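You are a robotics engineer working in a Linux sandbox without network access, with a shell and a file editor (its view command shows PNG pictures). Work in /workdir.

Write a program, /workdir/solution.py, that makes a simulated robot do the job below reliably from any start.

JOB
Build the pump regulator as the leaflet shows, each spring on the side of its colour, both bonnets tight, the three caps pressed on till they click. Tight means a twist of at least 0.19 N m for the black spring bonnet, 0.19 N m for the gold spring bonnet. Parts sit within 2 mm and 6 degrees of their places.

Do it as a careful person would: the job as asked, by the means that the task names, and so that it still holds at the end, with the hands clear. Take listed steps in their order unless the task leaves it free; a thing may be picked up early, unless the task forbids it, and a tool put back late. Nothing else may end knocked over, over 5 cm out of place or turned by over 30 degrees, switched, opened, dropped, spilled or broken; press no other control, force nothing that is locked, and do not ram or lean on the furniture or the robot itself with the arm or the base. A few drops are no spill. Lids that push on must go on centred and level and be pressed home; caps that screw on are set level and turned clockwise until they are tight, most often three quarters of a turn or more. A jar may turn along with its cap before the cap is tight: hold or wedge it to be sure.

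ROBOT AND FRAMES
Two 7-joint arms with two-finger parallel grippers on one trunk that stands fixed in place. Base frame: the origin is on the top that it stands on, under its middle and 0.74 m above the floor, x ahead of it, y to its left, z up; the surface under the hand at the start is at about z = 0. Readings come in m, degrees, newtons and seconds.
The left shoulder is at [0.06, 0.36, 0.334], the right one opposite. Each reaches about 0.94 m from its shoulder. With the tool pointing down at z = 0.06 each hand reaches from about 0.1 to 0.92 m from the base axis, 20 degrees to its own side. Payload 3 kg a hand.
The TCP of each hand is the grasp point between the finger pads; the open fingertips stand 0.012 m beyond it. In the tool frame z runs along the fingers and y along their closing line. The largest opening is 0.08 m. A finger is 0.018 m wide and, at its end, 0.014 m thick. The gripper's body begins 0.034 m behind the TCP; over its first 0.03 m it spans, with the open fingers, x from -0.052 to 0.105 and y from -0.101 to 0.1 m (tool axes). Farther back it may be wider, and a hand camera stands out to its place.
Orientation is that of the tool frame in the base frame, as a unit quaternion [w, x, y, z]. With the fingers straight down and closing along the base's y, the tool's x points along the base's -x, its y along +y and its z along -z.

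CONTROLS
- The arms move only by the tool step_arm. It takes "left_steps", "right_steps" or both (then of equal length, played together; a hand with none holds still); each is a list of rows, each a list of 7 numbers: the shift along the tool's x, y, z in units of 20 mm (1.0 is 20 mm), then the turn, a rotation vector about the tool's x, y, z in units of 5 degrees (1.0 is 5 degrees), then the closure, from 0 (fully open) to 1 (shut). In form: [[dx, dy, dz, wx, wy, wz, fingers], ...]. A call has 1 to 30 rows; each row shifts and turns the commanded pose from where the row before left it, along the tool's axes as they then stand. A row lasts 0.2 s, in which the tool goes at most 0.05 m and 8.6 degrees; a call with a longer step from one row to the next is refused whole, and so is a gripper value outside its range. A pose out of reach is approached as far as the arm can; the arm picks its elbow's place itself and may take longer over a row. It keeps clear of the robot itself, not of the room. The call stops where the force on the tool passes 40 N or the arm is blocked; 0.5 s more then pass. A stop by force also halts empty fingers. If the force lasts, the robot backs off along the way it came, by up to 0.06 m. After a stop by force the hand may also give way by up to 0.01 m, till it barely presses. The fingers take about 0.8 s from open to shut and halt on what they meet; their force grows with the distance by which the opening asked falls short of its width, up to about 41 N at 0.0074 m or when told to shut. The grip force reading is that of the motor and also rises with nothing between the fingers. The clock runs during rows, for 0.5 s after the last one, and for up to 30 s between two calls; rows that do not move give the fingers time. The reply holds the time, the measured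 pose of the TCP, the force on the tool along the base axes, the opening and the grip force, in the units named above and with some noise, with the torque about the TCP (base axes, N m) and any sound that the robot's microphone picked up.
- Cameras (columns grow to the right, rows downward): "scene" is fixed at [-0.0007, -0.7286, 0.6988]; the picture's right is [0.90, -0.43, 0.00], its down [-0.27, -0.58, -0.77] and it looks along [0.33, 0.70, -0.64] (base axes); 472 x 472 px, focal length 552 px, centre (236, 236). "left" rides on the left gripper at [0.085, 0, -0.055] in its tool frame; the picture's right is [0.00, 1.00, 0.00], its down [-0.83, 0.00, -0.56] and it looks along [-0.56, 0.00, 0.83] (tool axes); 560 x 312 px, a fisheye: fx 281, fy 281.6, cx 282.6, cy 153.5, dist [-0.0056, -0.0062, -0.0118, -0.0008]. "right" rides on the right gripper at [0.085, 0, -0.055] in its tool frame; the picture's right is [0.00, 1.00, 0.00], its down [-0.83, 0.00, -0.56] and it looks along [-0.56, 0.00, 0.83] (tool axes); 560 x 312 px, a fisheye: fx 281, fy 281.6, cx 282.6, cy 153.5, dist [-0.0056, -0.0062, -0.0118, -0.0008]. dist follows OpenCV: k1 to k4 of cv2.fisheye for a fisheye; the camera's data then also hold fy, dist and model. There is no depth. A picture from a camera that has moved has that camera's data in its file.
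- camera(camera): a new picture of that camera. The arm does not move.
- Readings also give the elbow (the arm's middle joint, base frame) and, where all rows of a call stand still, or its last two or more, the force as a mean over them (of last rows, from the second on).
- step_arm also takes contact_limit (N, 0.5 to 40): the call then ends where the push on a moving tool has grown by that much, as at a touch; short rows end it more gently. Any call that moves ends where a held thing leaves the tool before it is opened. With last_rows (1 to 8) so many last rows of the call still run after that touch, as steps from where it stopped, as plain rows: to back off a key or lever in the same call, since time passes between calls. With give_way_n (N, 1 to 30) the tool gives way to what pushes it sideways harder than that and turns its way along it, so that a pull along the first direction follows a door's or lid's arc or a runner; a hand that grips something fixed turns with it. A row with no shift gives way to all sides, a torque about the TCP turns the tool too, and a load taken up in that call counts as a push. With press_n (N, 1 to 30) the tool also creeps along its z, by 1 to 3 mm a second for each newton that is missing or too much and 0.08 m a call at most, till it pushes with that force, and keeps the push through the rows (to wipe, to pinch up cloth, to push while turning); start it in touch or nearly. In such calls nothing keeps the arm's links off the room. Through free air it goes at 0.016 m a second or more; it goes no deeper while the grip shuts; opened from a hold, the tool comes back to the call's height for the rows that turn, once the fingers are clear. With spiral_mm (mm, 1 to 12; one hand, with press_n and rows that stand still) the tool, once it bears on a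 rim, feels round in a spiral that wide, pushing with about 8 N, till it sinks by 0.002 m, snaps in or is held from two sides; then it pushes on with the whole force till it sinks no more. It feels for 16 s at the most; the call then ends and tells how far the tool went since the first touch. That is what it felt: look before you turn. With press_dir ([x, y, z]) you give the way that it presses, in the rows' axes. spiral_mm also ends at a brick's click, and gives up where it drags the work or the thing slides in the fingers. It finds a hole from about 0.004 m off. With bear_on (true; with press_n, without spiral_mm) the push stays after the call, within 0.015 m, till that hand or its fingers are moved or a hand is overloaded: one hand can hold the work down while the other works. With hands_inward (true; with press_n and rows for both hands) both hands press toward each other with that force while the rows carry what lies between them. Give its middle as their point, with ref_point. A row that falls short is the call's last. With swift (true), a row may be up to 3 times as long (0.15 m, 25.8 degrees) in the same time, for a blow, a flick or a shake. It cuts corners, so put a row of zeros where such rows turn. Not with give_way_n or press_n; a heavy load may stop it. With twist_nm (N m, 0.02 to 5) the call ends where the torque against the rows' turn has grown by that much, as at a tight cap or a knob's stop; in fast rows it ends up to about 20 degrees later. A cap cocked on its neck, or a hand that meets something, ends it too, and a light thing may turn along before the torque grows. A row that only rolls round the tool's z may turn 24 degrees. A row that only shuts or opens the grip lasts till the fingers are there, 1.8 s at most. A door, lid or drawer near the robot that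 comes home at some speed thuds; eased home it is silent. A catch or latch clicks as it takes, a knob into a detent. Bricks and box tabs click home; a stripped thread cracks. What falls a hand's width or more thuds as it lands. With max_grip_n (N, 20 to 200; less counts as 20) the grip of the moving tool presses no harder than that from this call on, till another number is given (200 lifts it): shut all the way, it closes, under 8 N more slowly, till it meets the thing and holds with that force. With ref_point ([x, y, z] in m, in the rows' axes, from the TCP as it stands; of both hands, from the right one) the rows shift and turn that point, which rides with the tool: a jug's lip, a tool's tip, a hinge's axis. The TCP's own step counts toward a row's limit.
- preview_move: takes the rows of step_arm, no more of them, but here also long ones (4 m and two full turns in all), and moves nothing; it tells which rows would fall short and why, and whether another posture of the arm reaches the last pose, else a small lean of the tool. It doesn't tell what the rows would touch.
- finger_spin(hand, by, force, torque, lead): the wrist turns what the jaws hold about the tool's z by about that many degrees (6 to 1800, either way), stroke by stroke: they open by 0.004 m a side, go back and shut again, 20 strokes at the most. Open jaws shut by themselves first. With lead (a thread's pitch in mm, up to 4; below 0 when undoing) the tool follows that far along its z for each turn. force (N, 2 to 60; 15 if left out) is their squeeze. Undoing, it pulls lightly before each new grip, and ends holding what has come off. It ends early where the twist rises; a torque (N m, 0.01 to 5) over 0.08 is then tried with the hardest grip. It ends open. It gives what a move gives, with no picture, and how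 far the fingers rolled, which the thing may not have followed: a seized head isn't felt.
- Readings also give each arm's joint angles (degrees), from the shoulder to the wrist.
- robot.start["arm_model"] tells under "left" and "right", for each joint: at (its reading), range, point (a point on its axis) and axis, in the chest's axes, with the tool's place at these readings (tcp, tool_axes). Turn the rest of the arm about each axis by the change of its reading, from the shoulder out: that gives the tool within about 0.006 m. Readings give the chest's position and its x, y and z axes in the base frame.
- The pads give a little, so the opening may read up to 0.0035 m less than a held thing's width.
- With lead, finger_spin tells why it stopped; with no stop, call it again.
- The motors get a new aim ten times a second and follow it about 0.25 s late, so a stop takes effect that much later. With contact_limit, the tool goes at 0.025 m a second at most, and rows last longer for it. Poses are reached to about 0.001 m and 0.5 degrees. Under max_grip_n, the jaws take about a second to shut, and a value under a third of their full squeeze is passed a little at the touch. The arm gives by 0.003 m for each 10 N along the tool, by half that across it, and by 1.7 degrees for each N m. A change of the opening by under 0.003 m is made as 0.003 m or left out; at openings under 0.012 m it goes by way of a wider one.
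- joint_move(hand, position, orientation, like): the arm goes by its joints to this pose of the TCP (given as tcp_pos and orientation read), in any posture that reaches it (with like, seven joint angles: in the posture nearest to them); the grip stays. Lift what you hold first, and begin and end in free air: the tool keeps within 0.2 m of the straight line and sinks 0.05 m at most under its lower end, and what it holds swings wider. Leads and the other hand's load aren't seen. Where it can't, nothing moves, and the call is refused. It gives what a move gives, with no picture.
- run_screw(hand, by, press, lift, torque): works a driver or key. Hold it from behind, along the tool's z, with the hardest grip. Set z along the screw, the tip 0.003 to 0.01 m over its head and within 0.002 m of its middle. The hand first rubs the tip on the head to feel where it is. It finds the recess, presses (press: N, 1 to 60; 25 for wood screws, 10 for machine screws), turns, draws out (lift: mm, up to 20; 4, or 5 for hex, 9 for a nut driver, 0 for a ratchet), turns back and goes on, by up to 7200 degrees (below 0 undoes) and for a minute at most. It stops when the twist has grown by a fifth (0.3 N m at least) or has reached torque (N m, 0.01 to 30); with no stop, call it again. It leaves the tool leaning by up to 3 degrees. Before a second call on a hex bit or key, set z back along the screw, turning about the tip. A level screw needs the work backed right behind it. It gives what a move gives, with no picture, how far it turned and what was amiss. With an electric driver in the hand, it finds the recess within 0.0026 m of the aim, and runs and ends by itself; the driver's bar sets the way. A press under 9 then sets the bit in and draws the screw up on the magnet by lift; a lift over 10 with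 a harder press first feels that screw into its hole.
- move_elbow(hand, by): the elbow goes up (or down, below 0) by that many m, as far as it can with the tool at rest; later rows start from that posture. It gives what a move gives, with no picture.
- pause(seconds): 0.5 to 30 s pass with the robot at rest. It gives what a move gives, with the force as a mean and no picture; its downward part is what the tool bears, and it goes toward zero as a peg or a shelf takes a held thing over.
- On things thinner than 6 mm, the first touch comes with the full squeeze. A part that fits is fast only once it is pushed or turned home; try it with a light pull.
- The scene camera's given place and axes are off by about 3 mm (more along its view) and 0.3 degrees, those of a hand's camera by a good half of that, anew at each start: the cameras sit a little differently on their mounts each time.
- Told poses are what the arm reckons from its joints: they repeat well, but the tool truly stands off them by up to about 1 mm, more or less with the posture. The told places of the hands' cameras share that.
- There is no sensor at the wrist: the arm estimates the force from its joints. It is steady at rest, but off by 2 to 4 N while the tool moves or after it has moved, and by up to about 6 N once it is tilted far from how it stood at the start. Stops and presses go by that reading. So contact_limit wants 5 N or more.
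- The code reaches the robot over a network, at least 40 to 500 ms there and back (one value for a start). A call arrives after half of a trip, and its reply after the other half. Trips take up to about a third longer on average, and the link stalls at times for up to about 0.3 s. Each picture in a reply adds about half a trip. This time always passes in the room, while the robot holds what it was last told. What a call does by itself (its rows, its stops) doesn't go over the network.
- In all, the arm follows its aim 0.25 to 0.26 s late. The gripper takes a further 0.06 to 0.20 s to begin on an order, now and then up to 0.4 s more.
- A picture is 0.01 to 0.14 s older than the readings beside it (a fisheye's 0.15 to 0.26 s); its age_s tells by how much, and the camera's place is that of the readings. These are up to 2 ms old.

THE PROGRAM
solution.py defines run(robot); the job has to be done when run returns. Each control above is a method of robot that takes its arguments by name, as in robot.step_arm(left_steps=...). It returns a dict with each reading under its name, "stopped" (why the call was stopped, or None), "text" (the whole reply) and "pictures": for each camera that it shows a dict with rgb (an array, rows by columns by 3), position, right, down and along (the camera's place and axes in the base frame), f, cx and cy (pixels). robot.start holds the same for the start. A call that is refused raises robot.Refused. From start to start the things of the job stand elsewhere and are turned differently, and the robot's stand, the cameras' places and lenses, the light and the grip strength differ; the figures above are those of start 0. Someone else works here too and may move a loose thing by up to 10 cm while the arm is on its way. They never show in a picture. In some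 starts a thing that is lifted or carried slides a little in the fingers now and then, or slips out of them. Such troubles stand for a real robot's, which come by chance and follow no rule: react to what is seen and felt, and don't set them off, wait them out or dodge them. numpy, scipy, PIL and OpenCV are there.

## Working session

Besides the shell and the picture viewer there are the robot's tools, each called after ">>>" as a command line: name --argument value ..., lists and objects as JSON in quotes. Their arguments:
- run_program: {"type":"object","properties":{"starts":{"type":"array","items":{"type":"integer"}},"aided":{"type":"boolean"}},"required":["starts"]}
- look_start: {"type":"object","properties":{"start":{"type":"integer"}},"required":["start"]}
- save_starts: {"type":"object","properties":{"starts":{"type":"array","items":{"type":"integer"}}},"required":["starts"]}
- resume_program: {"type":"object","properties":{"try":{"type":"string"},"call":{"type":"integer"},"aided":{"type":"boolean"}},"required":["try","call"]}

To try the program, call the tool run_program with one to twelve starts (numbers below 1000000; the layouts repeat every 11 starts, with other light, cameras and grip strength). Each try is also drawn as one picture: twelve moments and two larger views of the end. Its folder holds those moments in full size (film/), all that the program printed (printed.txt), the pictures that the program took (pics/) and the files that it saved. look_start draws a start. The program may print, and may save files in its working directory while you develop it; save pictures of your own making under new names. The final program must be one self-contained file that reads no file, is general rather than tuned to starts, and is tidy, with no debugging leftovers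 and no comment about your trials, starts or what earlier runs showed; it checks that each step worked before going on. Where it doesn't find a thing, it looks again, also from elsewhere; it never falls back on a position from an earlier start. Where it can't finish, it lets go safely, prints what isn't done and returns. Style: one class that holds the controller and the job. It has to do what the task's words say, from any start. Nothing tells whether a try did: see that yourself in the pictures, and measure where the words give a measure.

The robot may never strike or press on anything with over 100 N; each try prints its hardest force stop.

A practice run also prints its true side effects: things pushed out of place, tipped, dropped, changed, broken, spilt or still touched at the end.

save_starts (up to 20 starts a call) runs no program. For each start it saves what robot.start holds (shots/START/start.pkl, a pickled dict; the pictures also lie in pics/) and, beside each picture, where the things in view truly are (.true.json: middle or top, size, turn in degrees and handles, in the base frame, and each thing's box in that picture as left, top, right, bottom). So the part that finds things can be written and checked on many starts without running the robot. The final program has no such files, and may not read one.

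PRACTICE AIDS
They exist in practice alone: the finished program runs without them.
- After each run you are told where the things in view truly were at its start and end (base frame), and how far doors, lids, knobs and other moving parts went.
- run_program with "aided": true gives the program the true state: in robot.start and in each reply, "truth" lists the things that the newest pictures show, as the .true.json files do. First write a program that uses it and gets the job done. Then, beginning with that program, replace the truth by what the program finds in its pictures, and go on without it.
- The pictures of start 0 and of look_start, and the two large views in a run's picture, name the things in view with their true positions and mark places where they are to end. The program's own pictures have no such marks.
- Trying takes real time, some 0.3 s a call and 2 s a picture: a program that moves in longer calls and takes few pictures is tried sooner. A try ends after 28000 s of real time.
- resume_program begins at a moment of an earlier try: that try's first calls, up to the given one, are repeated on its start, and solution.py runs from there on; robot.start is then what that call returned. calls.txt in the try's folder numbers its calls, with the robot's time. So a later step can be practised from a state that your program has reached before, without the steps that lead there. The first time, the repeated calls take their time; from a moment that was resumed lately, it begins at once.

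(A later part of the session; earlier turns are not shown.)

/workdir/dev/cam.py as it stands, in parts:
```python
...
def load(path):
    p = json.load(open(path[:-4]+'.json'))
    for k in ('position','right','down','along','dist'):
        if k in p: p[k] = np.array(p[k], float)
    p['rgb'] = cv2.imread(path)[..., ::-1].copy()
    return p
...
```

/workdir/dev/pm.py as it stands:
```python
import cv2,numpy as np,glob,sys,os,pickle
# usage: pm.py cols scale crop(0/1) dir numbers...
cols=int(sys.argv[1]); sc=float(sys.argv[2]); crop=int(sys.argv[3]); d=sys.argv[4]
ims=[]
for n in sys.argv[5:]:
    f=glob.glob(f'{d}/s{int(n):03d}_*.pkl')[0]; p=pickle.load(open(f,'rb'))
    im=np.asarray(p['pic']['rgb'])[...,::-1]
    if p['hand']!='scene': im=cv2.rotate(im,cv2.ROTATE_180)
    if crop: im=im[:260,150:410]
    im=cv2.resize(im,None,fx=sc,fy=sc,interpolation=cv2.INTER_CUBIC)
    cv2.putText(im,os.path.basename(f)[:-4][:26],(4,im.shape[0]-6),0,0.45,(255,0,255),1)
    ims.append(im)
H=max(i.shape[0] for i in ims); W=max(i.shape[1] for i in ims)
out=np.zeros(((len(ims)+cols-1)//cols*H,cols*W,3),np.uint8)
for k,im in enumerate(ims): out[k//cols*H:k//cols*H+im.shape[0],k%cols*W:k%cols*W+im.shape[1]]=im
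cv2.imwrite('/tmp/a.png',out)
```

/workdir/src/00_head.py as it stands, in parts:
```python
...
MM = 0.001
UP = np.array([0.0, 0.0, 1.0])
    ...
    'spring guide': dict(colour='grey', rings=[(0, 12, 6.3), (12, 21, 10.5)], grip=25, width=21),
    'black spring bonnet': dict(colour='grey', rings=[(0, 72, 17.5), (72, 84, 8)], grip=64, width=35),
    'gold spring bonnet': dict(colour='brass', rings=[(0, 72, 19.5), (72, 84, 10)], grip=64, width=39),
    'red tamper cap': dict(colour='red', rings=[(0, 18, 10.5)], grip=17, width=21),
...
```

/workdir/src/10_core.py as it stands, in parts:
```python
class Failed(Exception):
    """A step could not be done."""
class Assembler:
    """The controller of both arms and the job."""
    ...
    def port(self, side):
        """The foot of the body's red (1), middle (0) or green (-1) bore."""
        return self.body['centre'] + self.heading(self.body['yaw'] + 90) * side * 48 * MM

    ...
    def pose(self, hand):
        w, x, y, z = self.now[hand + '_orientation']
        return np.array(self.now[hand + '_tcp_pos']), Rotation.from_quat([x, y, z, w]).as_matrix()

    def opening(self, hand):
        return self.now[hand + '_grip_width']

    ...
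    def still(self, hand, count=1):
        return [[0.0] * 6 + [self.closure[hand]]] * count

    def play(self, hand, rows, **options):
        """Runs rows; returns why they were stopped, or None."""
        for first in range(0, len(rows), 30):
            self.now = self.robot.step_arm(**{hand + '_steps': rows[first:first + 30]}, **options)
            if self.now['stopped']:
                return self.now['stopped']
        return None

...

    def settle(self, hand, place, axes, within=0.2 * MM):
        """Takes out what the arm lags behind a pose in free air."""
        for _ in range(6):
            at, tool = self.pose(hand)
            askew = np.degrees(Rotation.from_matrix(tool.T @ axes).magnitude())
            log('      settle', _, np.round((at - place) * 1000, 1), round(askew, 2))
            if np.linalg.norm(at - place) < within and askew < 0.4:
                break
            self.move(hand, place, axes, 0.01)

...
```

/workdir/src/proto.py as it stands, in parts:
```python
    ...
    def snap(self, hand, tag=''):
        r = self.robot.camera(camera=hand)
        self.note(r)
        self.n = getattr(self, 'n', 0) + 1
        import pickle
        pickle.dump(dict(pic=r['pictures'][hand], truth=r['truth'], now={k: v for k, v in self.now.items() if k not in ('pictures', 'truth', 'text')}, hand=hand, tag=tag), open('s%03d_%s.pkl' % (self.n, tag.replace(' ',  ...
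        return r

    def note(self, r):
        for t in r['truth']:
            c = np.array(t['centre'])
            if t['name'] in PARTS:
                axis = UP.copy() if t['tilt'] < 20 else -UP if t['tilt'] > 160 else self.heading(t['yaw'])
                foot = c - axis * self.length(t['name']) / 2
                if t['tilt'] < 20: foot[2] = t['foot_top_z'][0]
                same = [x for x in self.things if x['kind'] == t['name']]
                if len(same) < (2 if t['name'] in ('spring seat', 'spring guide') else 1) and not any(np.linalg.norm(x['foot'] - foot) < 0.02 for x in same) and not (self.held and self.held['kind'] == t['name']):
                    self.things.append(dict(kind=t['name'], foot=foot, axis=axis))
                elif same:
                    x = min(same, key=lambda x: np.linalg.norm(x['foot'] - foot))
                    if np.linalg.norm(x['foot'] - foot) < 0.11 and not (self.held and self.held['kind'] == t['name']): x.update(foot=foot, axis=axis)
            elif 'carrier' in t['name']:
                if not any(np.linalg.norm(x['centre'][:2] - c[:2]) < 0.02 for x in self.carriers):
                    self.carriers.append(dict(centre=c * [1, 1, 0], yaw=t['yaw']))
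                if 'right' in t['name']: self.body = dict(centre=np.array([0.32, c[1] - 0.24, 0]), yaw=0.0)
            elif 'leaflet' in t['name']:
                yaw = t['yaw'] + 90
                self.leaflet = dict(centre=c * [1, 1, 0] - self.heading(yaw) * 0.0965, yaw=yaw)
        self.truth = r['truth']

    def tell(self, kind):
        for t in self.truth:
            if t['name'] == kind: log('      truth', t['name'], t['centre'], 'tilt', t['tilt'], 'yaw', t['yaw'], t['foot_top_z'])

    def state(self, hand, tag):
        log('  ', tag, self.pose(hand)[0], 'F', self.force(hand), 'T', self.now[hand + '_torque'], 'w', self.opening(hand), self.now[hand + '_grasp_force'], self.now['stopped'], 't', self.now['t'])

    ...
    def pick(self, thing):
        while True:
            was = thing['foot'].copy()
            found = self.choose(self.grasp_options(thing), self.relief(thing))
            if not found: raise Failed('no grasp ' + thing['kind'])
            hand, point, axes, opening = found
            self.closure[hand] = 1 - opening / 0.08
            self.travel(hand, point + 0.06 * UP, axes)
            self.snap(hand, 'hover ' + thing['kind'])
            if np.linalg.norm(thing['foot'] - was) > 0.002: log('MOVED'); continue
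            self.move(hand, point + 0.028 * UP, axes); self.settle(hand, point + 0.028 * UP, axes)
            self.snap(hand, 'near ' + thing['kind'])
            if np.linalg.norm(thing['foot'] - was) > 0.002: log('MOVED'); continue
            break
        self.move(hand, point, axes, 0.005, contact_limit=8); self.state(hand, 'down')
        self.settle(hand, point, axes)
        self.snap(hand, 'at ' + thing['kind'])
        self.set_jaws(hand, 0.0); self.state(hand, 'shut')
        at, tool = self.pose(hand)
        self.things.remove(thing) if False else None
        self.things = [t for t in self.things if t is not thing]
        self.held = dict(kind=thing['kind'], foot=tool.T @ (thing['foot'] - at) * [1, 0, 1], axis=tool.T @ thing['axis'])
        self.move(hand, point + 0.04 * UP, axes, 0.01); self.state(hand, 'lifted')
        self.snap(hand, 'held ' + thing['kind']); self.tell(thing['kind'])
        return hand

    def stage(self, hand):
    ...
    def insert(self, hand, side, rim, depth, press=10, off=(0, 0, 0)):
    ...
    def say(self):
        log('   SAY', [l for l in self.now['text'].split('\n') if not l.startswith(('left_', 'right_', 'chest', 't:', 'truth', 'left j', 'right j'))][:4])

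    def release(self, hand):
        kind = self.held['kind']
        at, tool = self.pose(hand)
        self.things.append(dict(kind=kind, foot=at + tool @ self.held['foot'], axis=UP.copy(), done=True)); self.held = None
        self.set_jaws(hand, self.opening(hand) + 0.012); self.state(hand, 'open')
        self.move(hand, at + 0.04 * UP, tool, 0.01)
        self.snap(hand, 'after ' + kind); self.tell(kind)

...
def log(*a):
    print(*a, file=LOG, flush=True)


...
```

View /tmp/a.png

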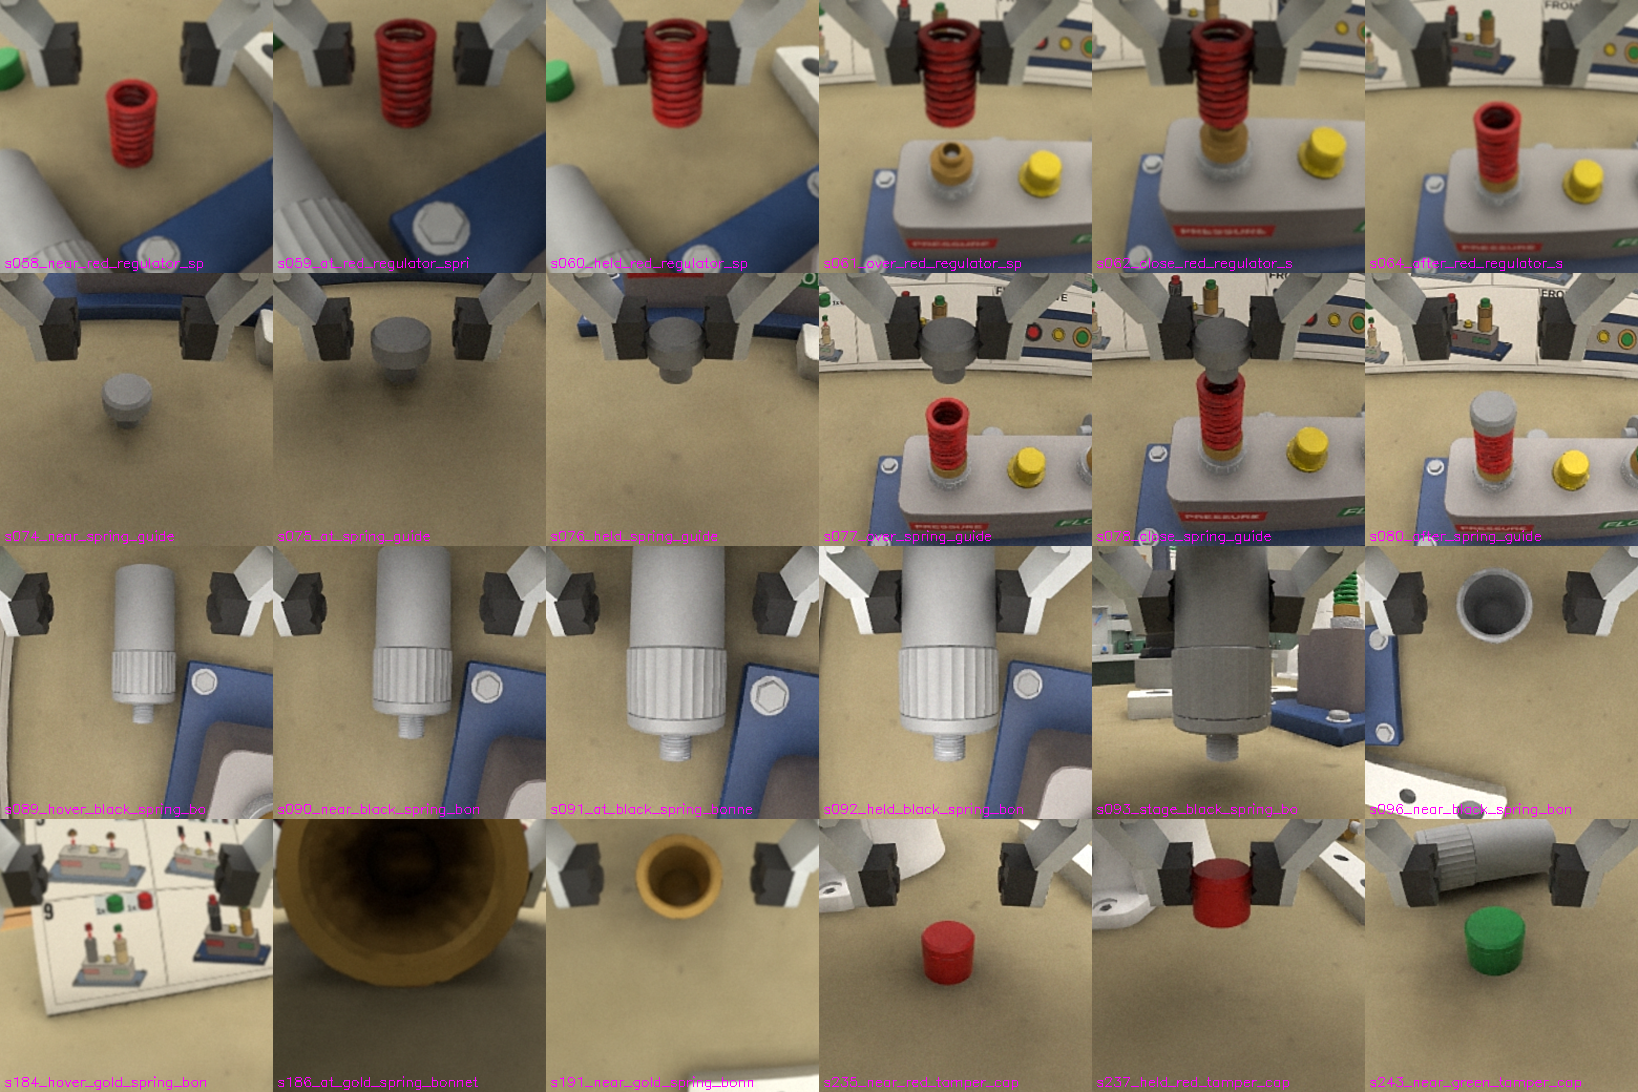

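```bash
cd /workdir; sed -i "s/else self.heading(t\['yaw'\])/else -self.heading(t['yaw'])/" src/proto.py
python3 - <<'E'
p='src/00_head.py'; s=open(p).read()
s=s.replace("rings=[(0, 72, 17.5), (72, 84, 8)], grip=64, width=35","rings=[(0, 47, 16.5), (47, 73, 17.5), (73, 84, 6)], grip=64, width=35")
s=s.replace("rings=[(0, 72, 19.5), (72, 84, 10)], grip=64, width=39","rings=[(0, 47, 18.5), (47, 73, 19.5), (73, 84, 8)], grip=64, width=39")
open(p,'w').write(s)
p='src/10_core.py'; s=open(p).read()
s=s.replace("for _ in range(6):\n            at, tool","for _ in range(2):\n            at, tool").replace("within=0.2 * MM","within=0.6 * MM").replace("askew < 0.4","askew < 0.6")
open(p,'w').write(s)
E
cat > src/exp2.py <<'E'

def run(robot):
    import pickle, glob
    now = robot.start
    log(list(now))
    robot.start = {**pickle.load(open('/workdir/shots/10/start.pkl', 'rb')), **now}
    a = Assembler(robot)
    a.active = 'right' if abs(a.pose('right')[0][1]) < 0.5 else 'left'
    a.closure[a.active] = 1 - a.opening(a.active) / 0.08
    for f in sorted(glob.glob('/workdir/runs/014_start10/s00[1-8]*.pkl')): a.note(pickle.load(open(f, 'rb')))
    a.things = [t for t in a.things if 'bonnet' in t['kind'] or 'tamper' in t['kind']]
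    for side in (1, -1): a.things.append(dict(kind='spring guide', foot=a.port(side) + 0.111 * UP, axis=UP, done=True))
    for kind, side, rim, depth in (('black spring bonnet', 1, 0.132, 0.066), ('gold spring bonnet', -1, 0.132, 0.066),
                ('red tamper cap', 1, 0.152, 0.014), ('green tamper cap', -1, 0.152, 0.014)):
        log('=====', kind)
        thing = [t for t in a.things if t['kind'] == kind][0]
        hand = a.pick(thing)
        if 'bonnet' in kind:
            thing = a.stage(hand)
            if thing['axis'][2] < 0.9:
                thing = a.stage(a.pick(thing))
            hand = a.pick(thing)
            if a.held['axis'][2] > -0.99 or a.opening(hand) < 0.02: return
        a.insert(hand, side, rim, depth)
        if 'cap' in kind:
            for f in (10, 20, 30):
                a.play(hand, a.still(hand, 8), press_n=f); a.state(hand, 'press'); a.say()
        if 'bonnet' in kind:
            for k in range(3):
                a.now = robot.finger_spin(hand=hand, by=360, force=30, torque=0.3, lead=1.5)
                a.state(hand, 'spin'); a.say()
                a.snap(hand, 'spun ' + kind); a.tell(kind)
        a.release(hand)
E
cat src/00_head.py src/10_core.py src/proto.py src/exp2.py > solution.py
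```

```text
(no output)
```

>>> resume_program --try "014_start10" --call 452 --aided true

```text
start 10: the program ran to its end; ended at 640 s after 55 calls; force stops 1, the hardest at 69 N; side effects: none; picture: runs/015_start10/film.png
truly, at the start (base frame, m): pressure spool middle [0.249, 0.015, 0.033], turned -104.0 degrees; spring seat middle [0.121, 0.085, 0.008], turned -143.0 degrees; red regulator spring middle [0.335, -0.071, 0.018], turned -73.0 degrees; spring guide middle [0.192, 0.12, 0.011], turned -51.0 degrees; flow spool middle [0.296, 0.329, 0.027], turned 151.0 degrees; spring seat middle [0.344, -0.357, 0.008], turned 9.0 degrees; green regulator spring middle [0.279, 0.476, 0.018], turned -141.0 degrees; spring guide middle [0.38, 0.091, 0.011], turned 5.0 degrees; damping jet middle [0.15, 0.236, 0.009], turned -158.0 degrees; black spring bonnet middle [0.39, -0.034, 0.017], turned -83.0 degrees; red tamper cap middle [0.11, 0.207, 0.009], turned -79.0 degrees; gold spring bonnet middle [0.358, 0.425, 0.019], turned 152.0 degrees; green tamper cap middle [0.375, -0.163, 0.009], turned 2.0 degrees; jet cap middle [0.394, 0.222, 0.012], turned -16.0 degrees; regulator leaflet middle [0.577, 0.132, 0.133], turned -91.0 degrees; right spool carrier middle [0.23, 0.32, 0.009], turned -90.0 degrees
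truly, at the end (base frame, m): spring seat middle [0.32, 0.128, 0.086], turned -33.0 degrees; red regulator spring middle [0.319, 0.128, 0.105], turned 48.0 degrees; spring guide middle [0.32, 0.128, 0.122], turned -52.0 degrees; spring seat middle [0.32, 0.032, 0.086], turned 10.0 degrees; green regulator spring middle [0.32, 0.032, 0.105], turned -21.0 degrees; spring guide middle [0.32, 0.032, 0.122], turned 5.0 degrees; black spring bonnet middle [0.585, -0.115, 0.018], turned 21.0 degrees; red tamper cap middle [0.11, 0.207, 0.009], turned -79.0 degrees; gold spring bonnet middle [0.358, 0.425, 0.019], turned 152.0 degrees; green tamper cap middle [0.375, -0.163, 0.009], turned 2.0 degrees; jet cap middle [0.32, 0.08, 0.071], turned -15.0 degrees; left spool carrier middle [0.236, -0.033, 0.009], turned -104.0 degrees; regulator leaflet middle [0.577, 0.132, 0.133], turned -91.0 degrees; valve coil middle [0.363, -0.81, 0.022], turned -90.0 degrees; valve coil middle [0.363, -0.885, 0.022], turned -90.0 degrees; valve coil middle [0.363, -0.96, 0.022], turned -90.0 degrees
```

```bash
cd /workdir; f=$(ls -d runs/*/ | tail -1)log.txt; echo $f; cat $f | grep -v 'settle\|preview\|try\|travel\|  down\|lifted\|open \[\|chosen' | sed 's/np.float64//g; s/stopped in row.*got/TOUCH/' | cut -c1-420 | head -90
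```

```text
runs/015_start10/log.txt
['stopped', 'text', 't', 'left_tcp_pos', 'left_orientation', 'left_contact_force', 'left_torque', 'left_grip_width', 'left_grasp_force', 'left_joint angles', 'left_elbow', 'right_tcp_pos', 'right_orientation', 'right_contact_force', 'right_torque', 'right_grip_width', 'right_grasp_force', 'right_joint angles', 'right_elbow', "right joints allow a turn about the tool's z of", 'chest position', 'chest axes', 'truth', '
===== black spring bonnet
   shut [ 0.3917 -0.0507  0.0195] F [ 1.4 -0.3 -0.6] T [-0.11, 0.09, -0.05] w 0.0326 24.7 None t 574.8
      truth black spring bonnet [0.39, -0.035, 0.058] tilt 89 yaw -99.0 [0.04, 0.077]
      truth black spring bonnet [0.464, -0.175, 0.028] tilt 89 yaw 22.0 [0.007, 0.048]
   set down [ 0.4731 -0.1903  0.0194] F [ 1.3  1.2 -2.1] T [-0.19, 0.1, -0.02] w 0.0326 23.9 TOUCH t 586.5
[ 0.4732 -0.1897  0.02  ]
      truth black spring bonnet [0.471, -0.172, 0.017] tilt 89 yaw 28.0 [-0.008, 0.042]
   shut [ 0.4585 -0.1772  0.0151] F [-1.7 -0.4 -1.4] T [-0.1, -0.3, -0.03] w 0.0 18.7 None t 618.7
      truth black spring bonnet [0.585, -0.115, 0.018] tilt 89 yaw 21.0 [-0.005, 0.04]
      truth black spring bonnet [0.585, -0.115, 0.018] tilt 89 yaw 21.0 [-0.005, 0.04]
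   set down [ 0.418  -0.239   0.0152] F [-0.6 -0.9  0. ] T [0.11, -0.06, -0.07] w 0.0 19.3 TOUCH t 627.5
[ 0.4171 -0.2389  0.0162]
      truth black spring bonnet [0.585, -0.115, 0.018] tilt 89 yaw 21.0 [-0.005, 0.04]
   shut [ 0.4611 -0.1896  0.0168] F [ 0.3 -1.3 -1.8] T [0.17, -0.03, 0.04] w 0.0 16.2 None t 638.2
      truth black spring bonnet [0.585, -0.115, 0.018] tilt 89 yaw 21.0 [-0.005, 0.04]
```

```bash
cd /workdir; cat runs/015_start10/log.txt | grep -v 'settle' | sed 's/np.float64//g; s/stopped in row.*got/TOUCH/' | cut -c1-260 | sed -n '2,32p'; python3 dev/pm.py 3 1.0 0 runs/015_start10 1 3 5 6 7 8
```

```text
===== black spring bonnet
  try 16.9 right [ 0.3916 -0.0507  0.0199] [97.  0. -8.] 0.059000000000000004 ((0.016), (0.0), 25)
chosen after 0
travel right [ 0.3916 -0.0507  0.0799] [97.  0. -8.] top 0.176 miss 0.0014 None [-8.4, 21.8, 44.4, 144.7, -58.2, 22.0, -8.8]
   down [ 0.3922 -0.0514  0.0195] F [ 0.5 -0.4 -0.4] T [0.12, 0.07, -0.14] w 0.0588 0.1 None t 570.7
   shut [ 0.3917 -0.0507  0.0195] F [ 1.4 -0.3 -0.6] T [-0.11, 0.09, -0.05] w 0.0326 24.7 None t 574.8
   lifted [ 0.3916 -0.0512  0.0599] F [-0.1 -0.1 -2.8] T [-0.05, -0.04, -0.02] w 0.0326 23.7 None t 576.5
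      truth black spring bonnet [0.39, -0.035, 0.058] tilt 89 yaw -99.0 [0.04, 0.077]
  try 5.8 right [ 0.4732 -0.1897  0.02  ] [120.   0.   0.] 0.0486 ((0.016), (0.0), 27)
chosen after 0
travel right [ 0.4732 -0.1897  0.05  ] [120.   0.   0.] top 0.102 miss 0.0016 None [-31.7, 29.3, 45.9, 142.1, -53.4, 26.5, -59.3]
      truth black spring bonnet [0.464, -0.175, 0.028] tilt 89 yaw 22.0 [0.007, 0.048]
   set down [ 0.4731 -0.1903  0.0194] F [ 1.3  1.2 -2.1] T [-0.19, 0.1, -0.02] w 0.0326 23.9 TOUCH t 586.5
[ 0.4732 -0.1897  0.02  ]
      truth black spring bonnet [0.471, -0.172, 0.017] tilt 89 yaw 28.0 [-0.008, 0.042]
travel right [ 0.15 -0.83  0.38] [-45.   0.   0.] top 0.38 miss 0.003 None [-120.5, -17.0, 38.0, 126.0, 11.4, 68.3, -43.3]
  try 4.3 left [ 0.4576 -0.1791  0.017 ] [-152.  -33.    0.] 0.059000000000000004 ((0.016), (0.0), 48)
chosen after 0
travel left [ 0.4576 -0.1791  0.077 ] [-152.  -33.    0.] top 0.375 miss 0.0011 None [21.4, 57.4, 50.4, 93.9, -82.1, 74.9, -48.0]
   down [ 0.4569 -0.1795  0.0402] F [-2.1 -0.3 -0.8] T [0.06, -0.3, 0.09] w 0.0592 0.0 TOUCH t 614.6
   shut [ 0.4585 -0.1772  0.0151] F [-1.7 -0.4 -1.4] T [-0.1, -0.3, -0.03] w 0.0 18.7 None t 618.7
   lifted [ 0.4576 -0.1786  0.0573] F [-1.2 -1.  -1.9] T [0.09, -0.19, 0.13] w 0.0 19.0 None t 620.4
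      truth black spring bonnet [0.585, -0.115, 0.018] tilt 89 yaw 21.0 [-0.005, 0.04]
  try 4.7 left [ 0.4171 -0.2389  0.0162] [240. -32.   0.] 0.016 ((0.016), (0.0), 34)
chosen after 0
travel left [ 0.4171 -0.2389  0.0462] [-120.  -32.    0.] top 0.057 miss 0.001 None [39.7, 72.9, 48.6, 61.4, -68.8, 92.6, -30.7]
      truth black spring bonnet [0.585, -0.115, 0.018] tilt 89 yaw 21.0 [-0.005, 0.04]
   set down [ 0.418  -0.239   0.0152] F [-0.6 -0.9  0. ] T [0.11, -0.06, -0.07] w 0.0 19.3 TOUCH t 627.5
[ 0.4171 -0.2389  0.0162]
      truth black spring bonnet [0.585, -0.115, 0.018] tilt 89 yaw 21.0 [-0.005, 0.04]
  try 3.5 left [ 0.4615 -0.1894  0.017 ] [-107.  -39.    0.] 0.059000000000000004 ((0.016), (0.0), 29)
```

View /tmp/a.png

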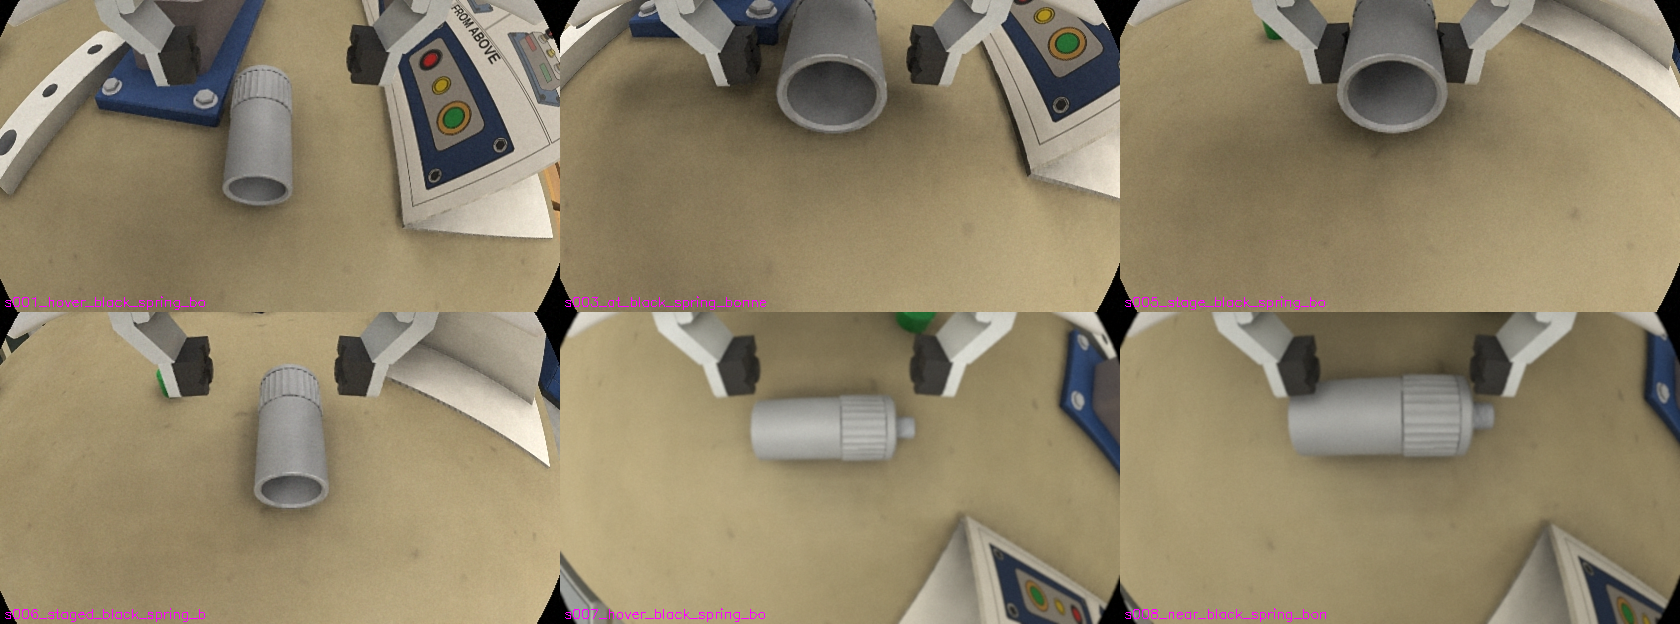

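```bash
cd /workdir; python3 - <<'E'
p='src/proto.py'; s=open(p).read()
s=s.replace("x.update(foot=foot, axis=axis)","x.update(foot=foot, axis=axis) if not 20 < t['tilt'] < 160 else x.update(foot=c - x['axis'] * 0.042)")
s=s.replace("""contact_limit=8); self.state(hand, 'down')
        self.settle(hand, point, axes)
""","""contact_limit=8); self.state(hand, 'down')
        if self.now['stopped']: raise Failed('touch')
""")
open(p,'w').write(s)
E
cat src/00_head.py src/10_core.py src/proto.py src/exp2.py > solution.py
```

```text
(no output)
```

>>> resume_program --try "014_start10" --call 452 --aided true

```text
start 10: the program ran to its end; ended at 961 s after 184 calls; force stops 1, the hardest at 48 N; side effects: none; picture: runs/016_start10/film.png
truly, at the start (base frame, m): pressure spool middle [0.249, 0.015, 0.033], turned -104.0 degrees; spring seat middle [0.121, 0.085, 0.008], turned -143.0 degrees; red regulator spring middle [0.335, -0.071, 0.018], turned -73.0 degrees; spring guide middle [0.192, 0.12, 0.011], turned -51.0 degrees; flow spool middle [0.296, 0.329, 0.027], turned 151.0 degrees; spring seat middle [0.344, -0.357, 0.008], turned 9.0 degrees; green regulator spring middle [0.279, 0.476, 0.018], turned -141.0 degrees; spring guide middle [0.38, 0.091, 0.011], turned 5.0 degrees; damping jet middle [0.15, 0.236, 0.009], turned -158.0 degrees; black spring bonnet middle [0.39, -0.034, 0.017], turned -83.0 degrees; red tamper cap middle [0.11, 0.207, 0.009], turned -79.0 degrees; gold spring bonnet middle [0.358, 0.425, 0.019], turned 152.0 degrees; green tamper cap middle [0.375, -0.163, 0.009], turned 2.0 degrees; jet cap middle [0.394, 0.222, 0.012], turned -16.0 degrees; regulator leaflet middle [0.577, 0.132, 0.133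], turned -91.0 degrees; right spool carrier middle [0.23, 0.32, 0.009], turned -90.0 degrees
truly, at the end (base frame, m): black spring bonnet middle [0.32, 0.128, 0.112], turned -115.0 degrees; red tamper cap middle [0.32, 0.128, 0.151], turned -158.0 degrees; gold spring bonnet middle [0.32, 0.032, 0.111], turned 30.0 degrees; green tamper cap middle [0.32, 0.032, 0.15], turned 34.0 degrees; jet cap middle [0.32, 0.08, 0.071], turned -15.0 degrees; left spool carrier middle [0.236, -0.033, 0.009], turned -104.0 degrees; regulator leaflet middle [0.577, 0.132, 0.133], turned -91.0 degrees; right spool carrier middle [0.23, 0.32, 0.009], turned -90.0 degrees
```

```bash
cd /workdir; f=$(ls -d runs/*/ | tail -1)log.txt; echo $f; cat $f | grep -v 'settle\|preview\|try\|travel\|  down\|lifted\|open \[\|chosen' | sed 's/np.float64//g; s/stopped in row.*got/TOUCH/' | cut -c1-420 | sed -n '2,90p'
```

```text
runs/016_start10/log.txt
===== black spring bonnet
   shut [ 0.3926 -0.051   0.0205] F [-0.7  1.4 -0.7] T [-0.12, -0.09, -0.17] w 0.0324 23.9 None t 572.0
      truth black spring bonnet [0.39, -0.033, 0.057] tilt 90 yaw 3.0 [0.038, 0.075]
      truth black spring bonnet [0.465, -0.176, 0.027] tilt 89 yaw 27.0 [0.007, 0.048]
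   set down [ 0.474  -0.1897  0.0202] F [-0.6 -1.4  2.1] T [0.05, -0.07, -0.06] w 0.0324 23.7 TOUCH t 581.9
[ 0.4734 -0.19    0.0209]
      truth black spring bonnet [0.467, -0.174, 0.018] tilt 89 yaw 27.0 [-0.006, 0.041]
   shut [ 0.4648 -0.1751  0.0265] F [-1.6  0.6 -0.2] T [-0.08, -0.25, 0.14] w 0.0342 23.8 None t 614.2
      truth black spring bonnet [0.467, -0.174, 0.058] tilt 88 yaw 25.0 [0.034, 0.082]
      truth black spring bonnet [0.465, -0.174, 0.052] tilt 1 yaw -115.0 [0.01, 0.095]
   set down [ 0.4583 -0.1787  0.0423] F [-0.9 -0.7 -2.4] T [-0.04, -0.52, 0.09] w 0.0342 24.5 TOUCH t 627.2
[ 0.4572 -0.1793  0.0423]
      truth black spring bonnet [0.467, -0.174, 0.042] tilt 0 yaw -116.0 [0.0, 0.084]
   shut [ 0.4671 -0.174   0.0636] F [-1.1 -1.   0.6] T [-0.03, -0.14, -0.04] w 0.035 24.5 None t 644.3
      truth black spring bonnet [0.467, -0.174, 0.083] tilt 0 yaw -116.0 [0.04, 0.125]
      truth black spring bonnet [0.32, 0.128, 0.2] tilt 0 yaw -115.0 [0.158, 0.242]
  target [0.3201 0.128  0.1956]
   descend [0.3188 0.128  0.1407] F [-0.2 -1.5 -1.4] T [0.07, 0.06, 0.05] w 0.035 24.3 TOUCH t 662.0
  sunk 54.9
      truth black spring bonnet [0.318, 0.128, 0.119] tilt 0 yaw -115.0 [0.077, 0.162]
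   spin [0.3204 0.128  0.14  ] F [-0.9 -0.3 -0.2] T [-0.04, -0.04, -0.03] w 0.0536 0.1 None t 682.1
   SAY ['fingers rolled: 360.0', 'strokes: 3']
      truth black spring bonnet [0.32, 0.128, 0.115] tilt 0 yaw -116.0 [0.073, 0.157]
   spin [0.3191 0.1282 0.1382] F [-1.1  0.6  0.3] T [-0.06, 0.03, -0.11] w 0.0536 0.0 None t 710.7
   SAY ['fingers rolled: 360.0', 'strokes: 3']
      truth black spring bonnet [0.32, 0.128, 0.113] tilt 0 yaw -117.0 [0.071, 0.155]
   spin [0.3195 0.1279 0.1365] F [-0.1 -0.5 -0.9] T [0.14, -0.09, -0.02] w 0.0536 0.0 None t 739.6
   SAY ['fingers rolled: 360.0', 'strokes: 3']
      truth black spring bonnet [0.32, 0.128, 0.112] tilt 0 yaw -117.0 [0.07, 0.154]
      truth black spring bonnet [0.32, 0.128, 0.112] tilt 0 yaw -117.0 [0.07, 0.154]
===== gold spring bonnet
   shut [0.3709 0.4183 0.0189] F [ 0.2 -0.7  0.7] T [0.0, 0.16, -0.12] w 0.039 24.4 None t 754.5
      truth gold spring bonnet [0.358, 0.425, 0.059] tilt 89 yaw 132.0 [0.039, 0.079]
      truth gold spring bonnet [0.39, 0.401, 0.052] tilt 1 yaw 60.0 [0.01, 0.095]
   set down [0.3894 0.3999 0.0569] F [-0.8 -0.4 -4.6] T [0.02, -0.04, 0.06] w 0.039 24.3 TOUCH t 767.6
[0.3899 0.3999 0.0566]
      truth gold spring bonnet [0.39, 0.4, 0.042] tilt 0 yaw 60.0 [0.0, 0.084]
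   shut [0.3897 0.4    0.0637] F [-0.8 -0.6  0.2] T [0.14, -0.04, -0.04] w 0.0388 23.9 None t 782.6
      truth gold spring bonnet [0.39, 0.401, 0.083] tilt 0 yaw 60.0 [0.041, 0.125]
      truth gold spring bonnet [0.321, 0.032, 0.199] tilt 0 yaw -130.0 [0.157, 0.241]
  target [0.3202 0.032  0.1957]
   descend [0.3198 0.0319 0.1371] F [-0.1  0.1 -3.5] T [-0.09, -0.11, 0.01] w 0.0388 23.9 TOUCH t 804.8
  sunk 58.6
      truth gold spring bonnet [0.32, 0.032, 0.115] tilt 0 yaw -130.0 [0.073, 0.157]
   spin [0.319  0.0324 0.1391] F [  3.9  -7.9 -14.8] T [0.17, -0.06, 0.04] w 0.0382 23.4 the force on the tool passed its limit at 48 N (the readings are from after the stop); the commanded pose is now the measured one t 812.1
   SAY ['stops so far: 1, the hardest at 48 N', 'stopped: the force on the tool passed its limit at 48 N (the readings are from after the stop); the commanded pose is now the measured one', 'fingers rolled: 184.0', 'strokes: 2']
      truth gold spring bonnet [0.32, 0.032, 0.114] tilt 0 yaw 28.0 [0.072, 0.156]
   spin [0.3206 0.0325 0.1441] F [-2.4  0.  -0.9] T [-0.02, -0.24, 0.01] w 0.0582 0.0 None t 840.7
   SAY ['stops so far: 1, the hardest at 48 N', 'fingers rolled: 360.0', 'strokes: 3']
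      truth gold spring bonnet [0.32, 0.032, 0.113] tilt 0 yaw 28.0 [0.071, 0.155]
   spin [0.3199 0.032  0.1425] F [-2.   0.2 -1.2] T [0.04, -0.11, 0.03] w 0.0582 0.0 None t 869.7
   SAY ['stops so far: 1, the hardest at 48 N', 'fingers rolled: 360.0', 'strokes: 3']
      truth gold spring bonnet [0.32, 0.032, 0.111] tilt 0 yaw 29.0 [0.069, 0.153]
      truth gold spring bonnet [0.32, 0.032, 0.111] tilt 0 yaw 29.0 [0.069, 0.153]
===== red tamper cap
   shut [0.1105 0.2068 0.019 ] F [ 0.4 -0.9 -0.1] T [0.17, 0.08, -0.14] w 0.02 24.1 None t 904.0
      truth red tamper cap [0.11, 0.207, 0.048] tilt 0 yaw -80.0 [0.039, 0.057]
      truth red tamper cap [0.32, 0.128, 0.186] tilt 0 yaw -160.0 [0.177, 0.195]
  target [0.3199 0.128  0.171 ]
   descend [0.3199 0.1285 0.1617] F [-0.6  0.2  0.2] T [0.05, -0.09, 0.07] w 0.02 23.8 TOUCH t 916.7
  sunk 9.3
      truth red tamper cap [0.32, 0.128, 0.152] tilt 0 yaw -160.0 [0.143, 0.161]
   press [0.3199 0.1285 0.1614] F [-3.9 -1.7 10.2] T [0.04, -0.03, 0.08] w 0.02 24.0 None t 919.2
   SAY ['stops so far: 1, the hardest at 48 N']
   press [0.3202 0.1283 0.159 ] F [-6.3 -7.3 18.5] T [0.12, 0.11, 0.04] w 0.02 23.8 None t 921.5
   SAY ['heard: snap', 'stops so far: 1, the hardest at 48 N']
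   press [0.3212 0.1284 0.1554] F [-7.9 -9.9 28.6] T [0.05, 0.18, -0.1] w 0.0204 23.6 None t 923.8
   SAY ['stops so far: 1, the hardest at 48 N']
      truth red tamper cap [0.32, 0.128, 0.151] tilt 0 yaw -158.0 [0.142, 0.16]
===== green tamper cap
   shut [ 0.3747 -0.1634  0.017 ] F [-0.7 -0.1 -0.2] T [-0.02, -0.06, -0.1] w 0.0236 24.1 None t 938.0
      truth green tamper cap [0.375, -0.163, 0.049] tilt 0 yaw 2.0 [0.04, 0.058]
      truth green tamper cap [0.32, 0.031, 0.186] tilt 0 yaw 32.0 [0.177, 0.195]
  target [0.32  0.032 0.169]
   descend [0.3199 0.0326 0.1594] F [-0.2 -1.4 -1.4] T [0.18, -0.01, -0.07] w 0.0236 23.6 TOUCH t 950.2
  sunk 9.6
      truth green tamper cap [0.32, 0.032, 0.152] tilt 0 yaw 32.0 [0.143, 0.161]
   press [0.3201 0.0325 0.1592] F [-1.9 -1.6  9.5] T [0.06, -0.11, -0.11] w 0.0236 24.3 None t 952.8
   SAY ['stops so far: 1, the hardest at 48 N']
   press [0.3203 0.0323 0.1567] F [-3.4 -6.9 19.8] T [0.09, 0.15, -0.06] w 0.0238 24.1 None t 955.1
   SAY ['heard: snap', 'stops so far: 1, the hardest at 48 N']
   press [0.3208 0.0325 0.1538] F [-5.3 -8.  31.4] T [-0.16, 0.01, -0.11] w 0.0238 24.2 None t 957.4
   SAY ['stops so far: 1, the hardest at 48 N']
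      truth green tamper cap [0.32, 0.032, 0.15] tilt 0 yaw 34.0 [0.141, 0.159]
```

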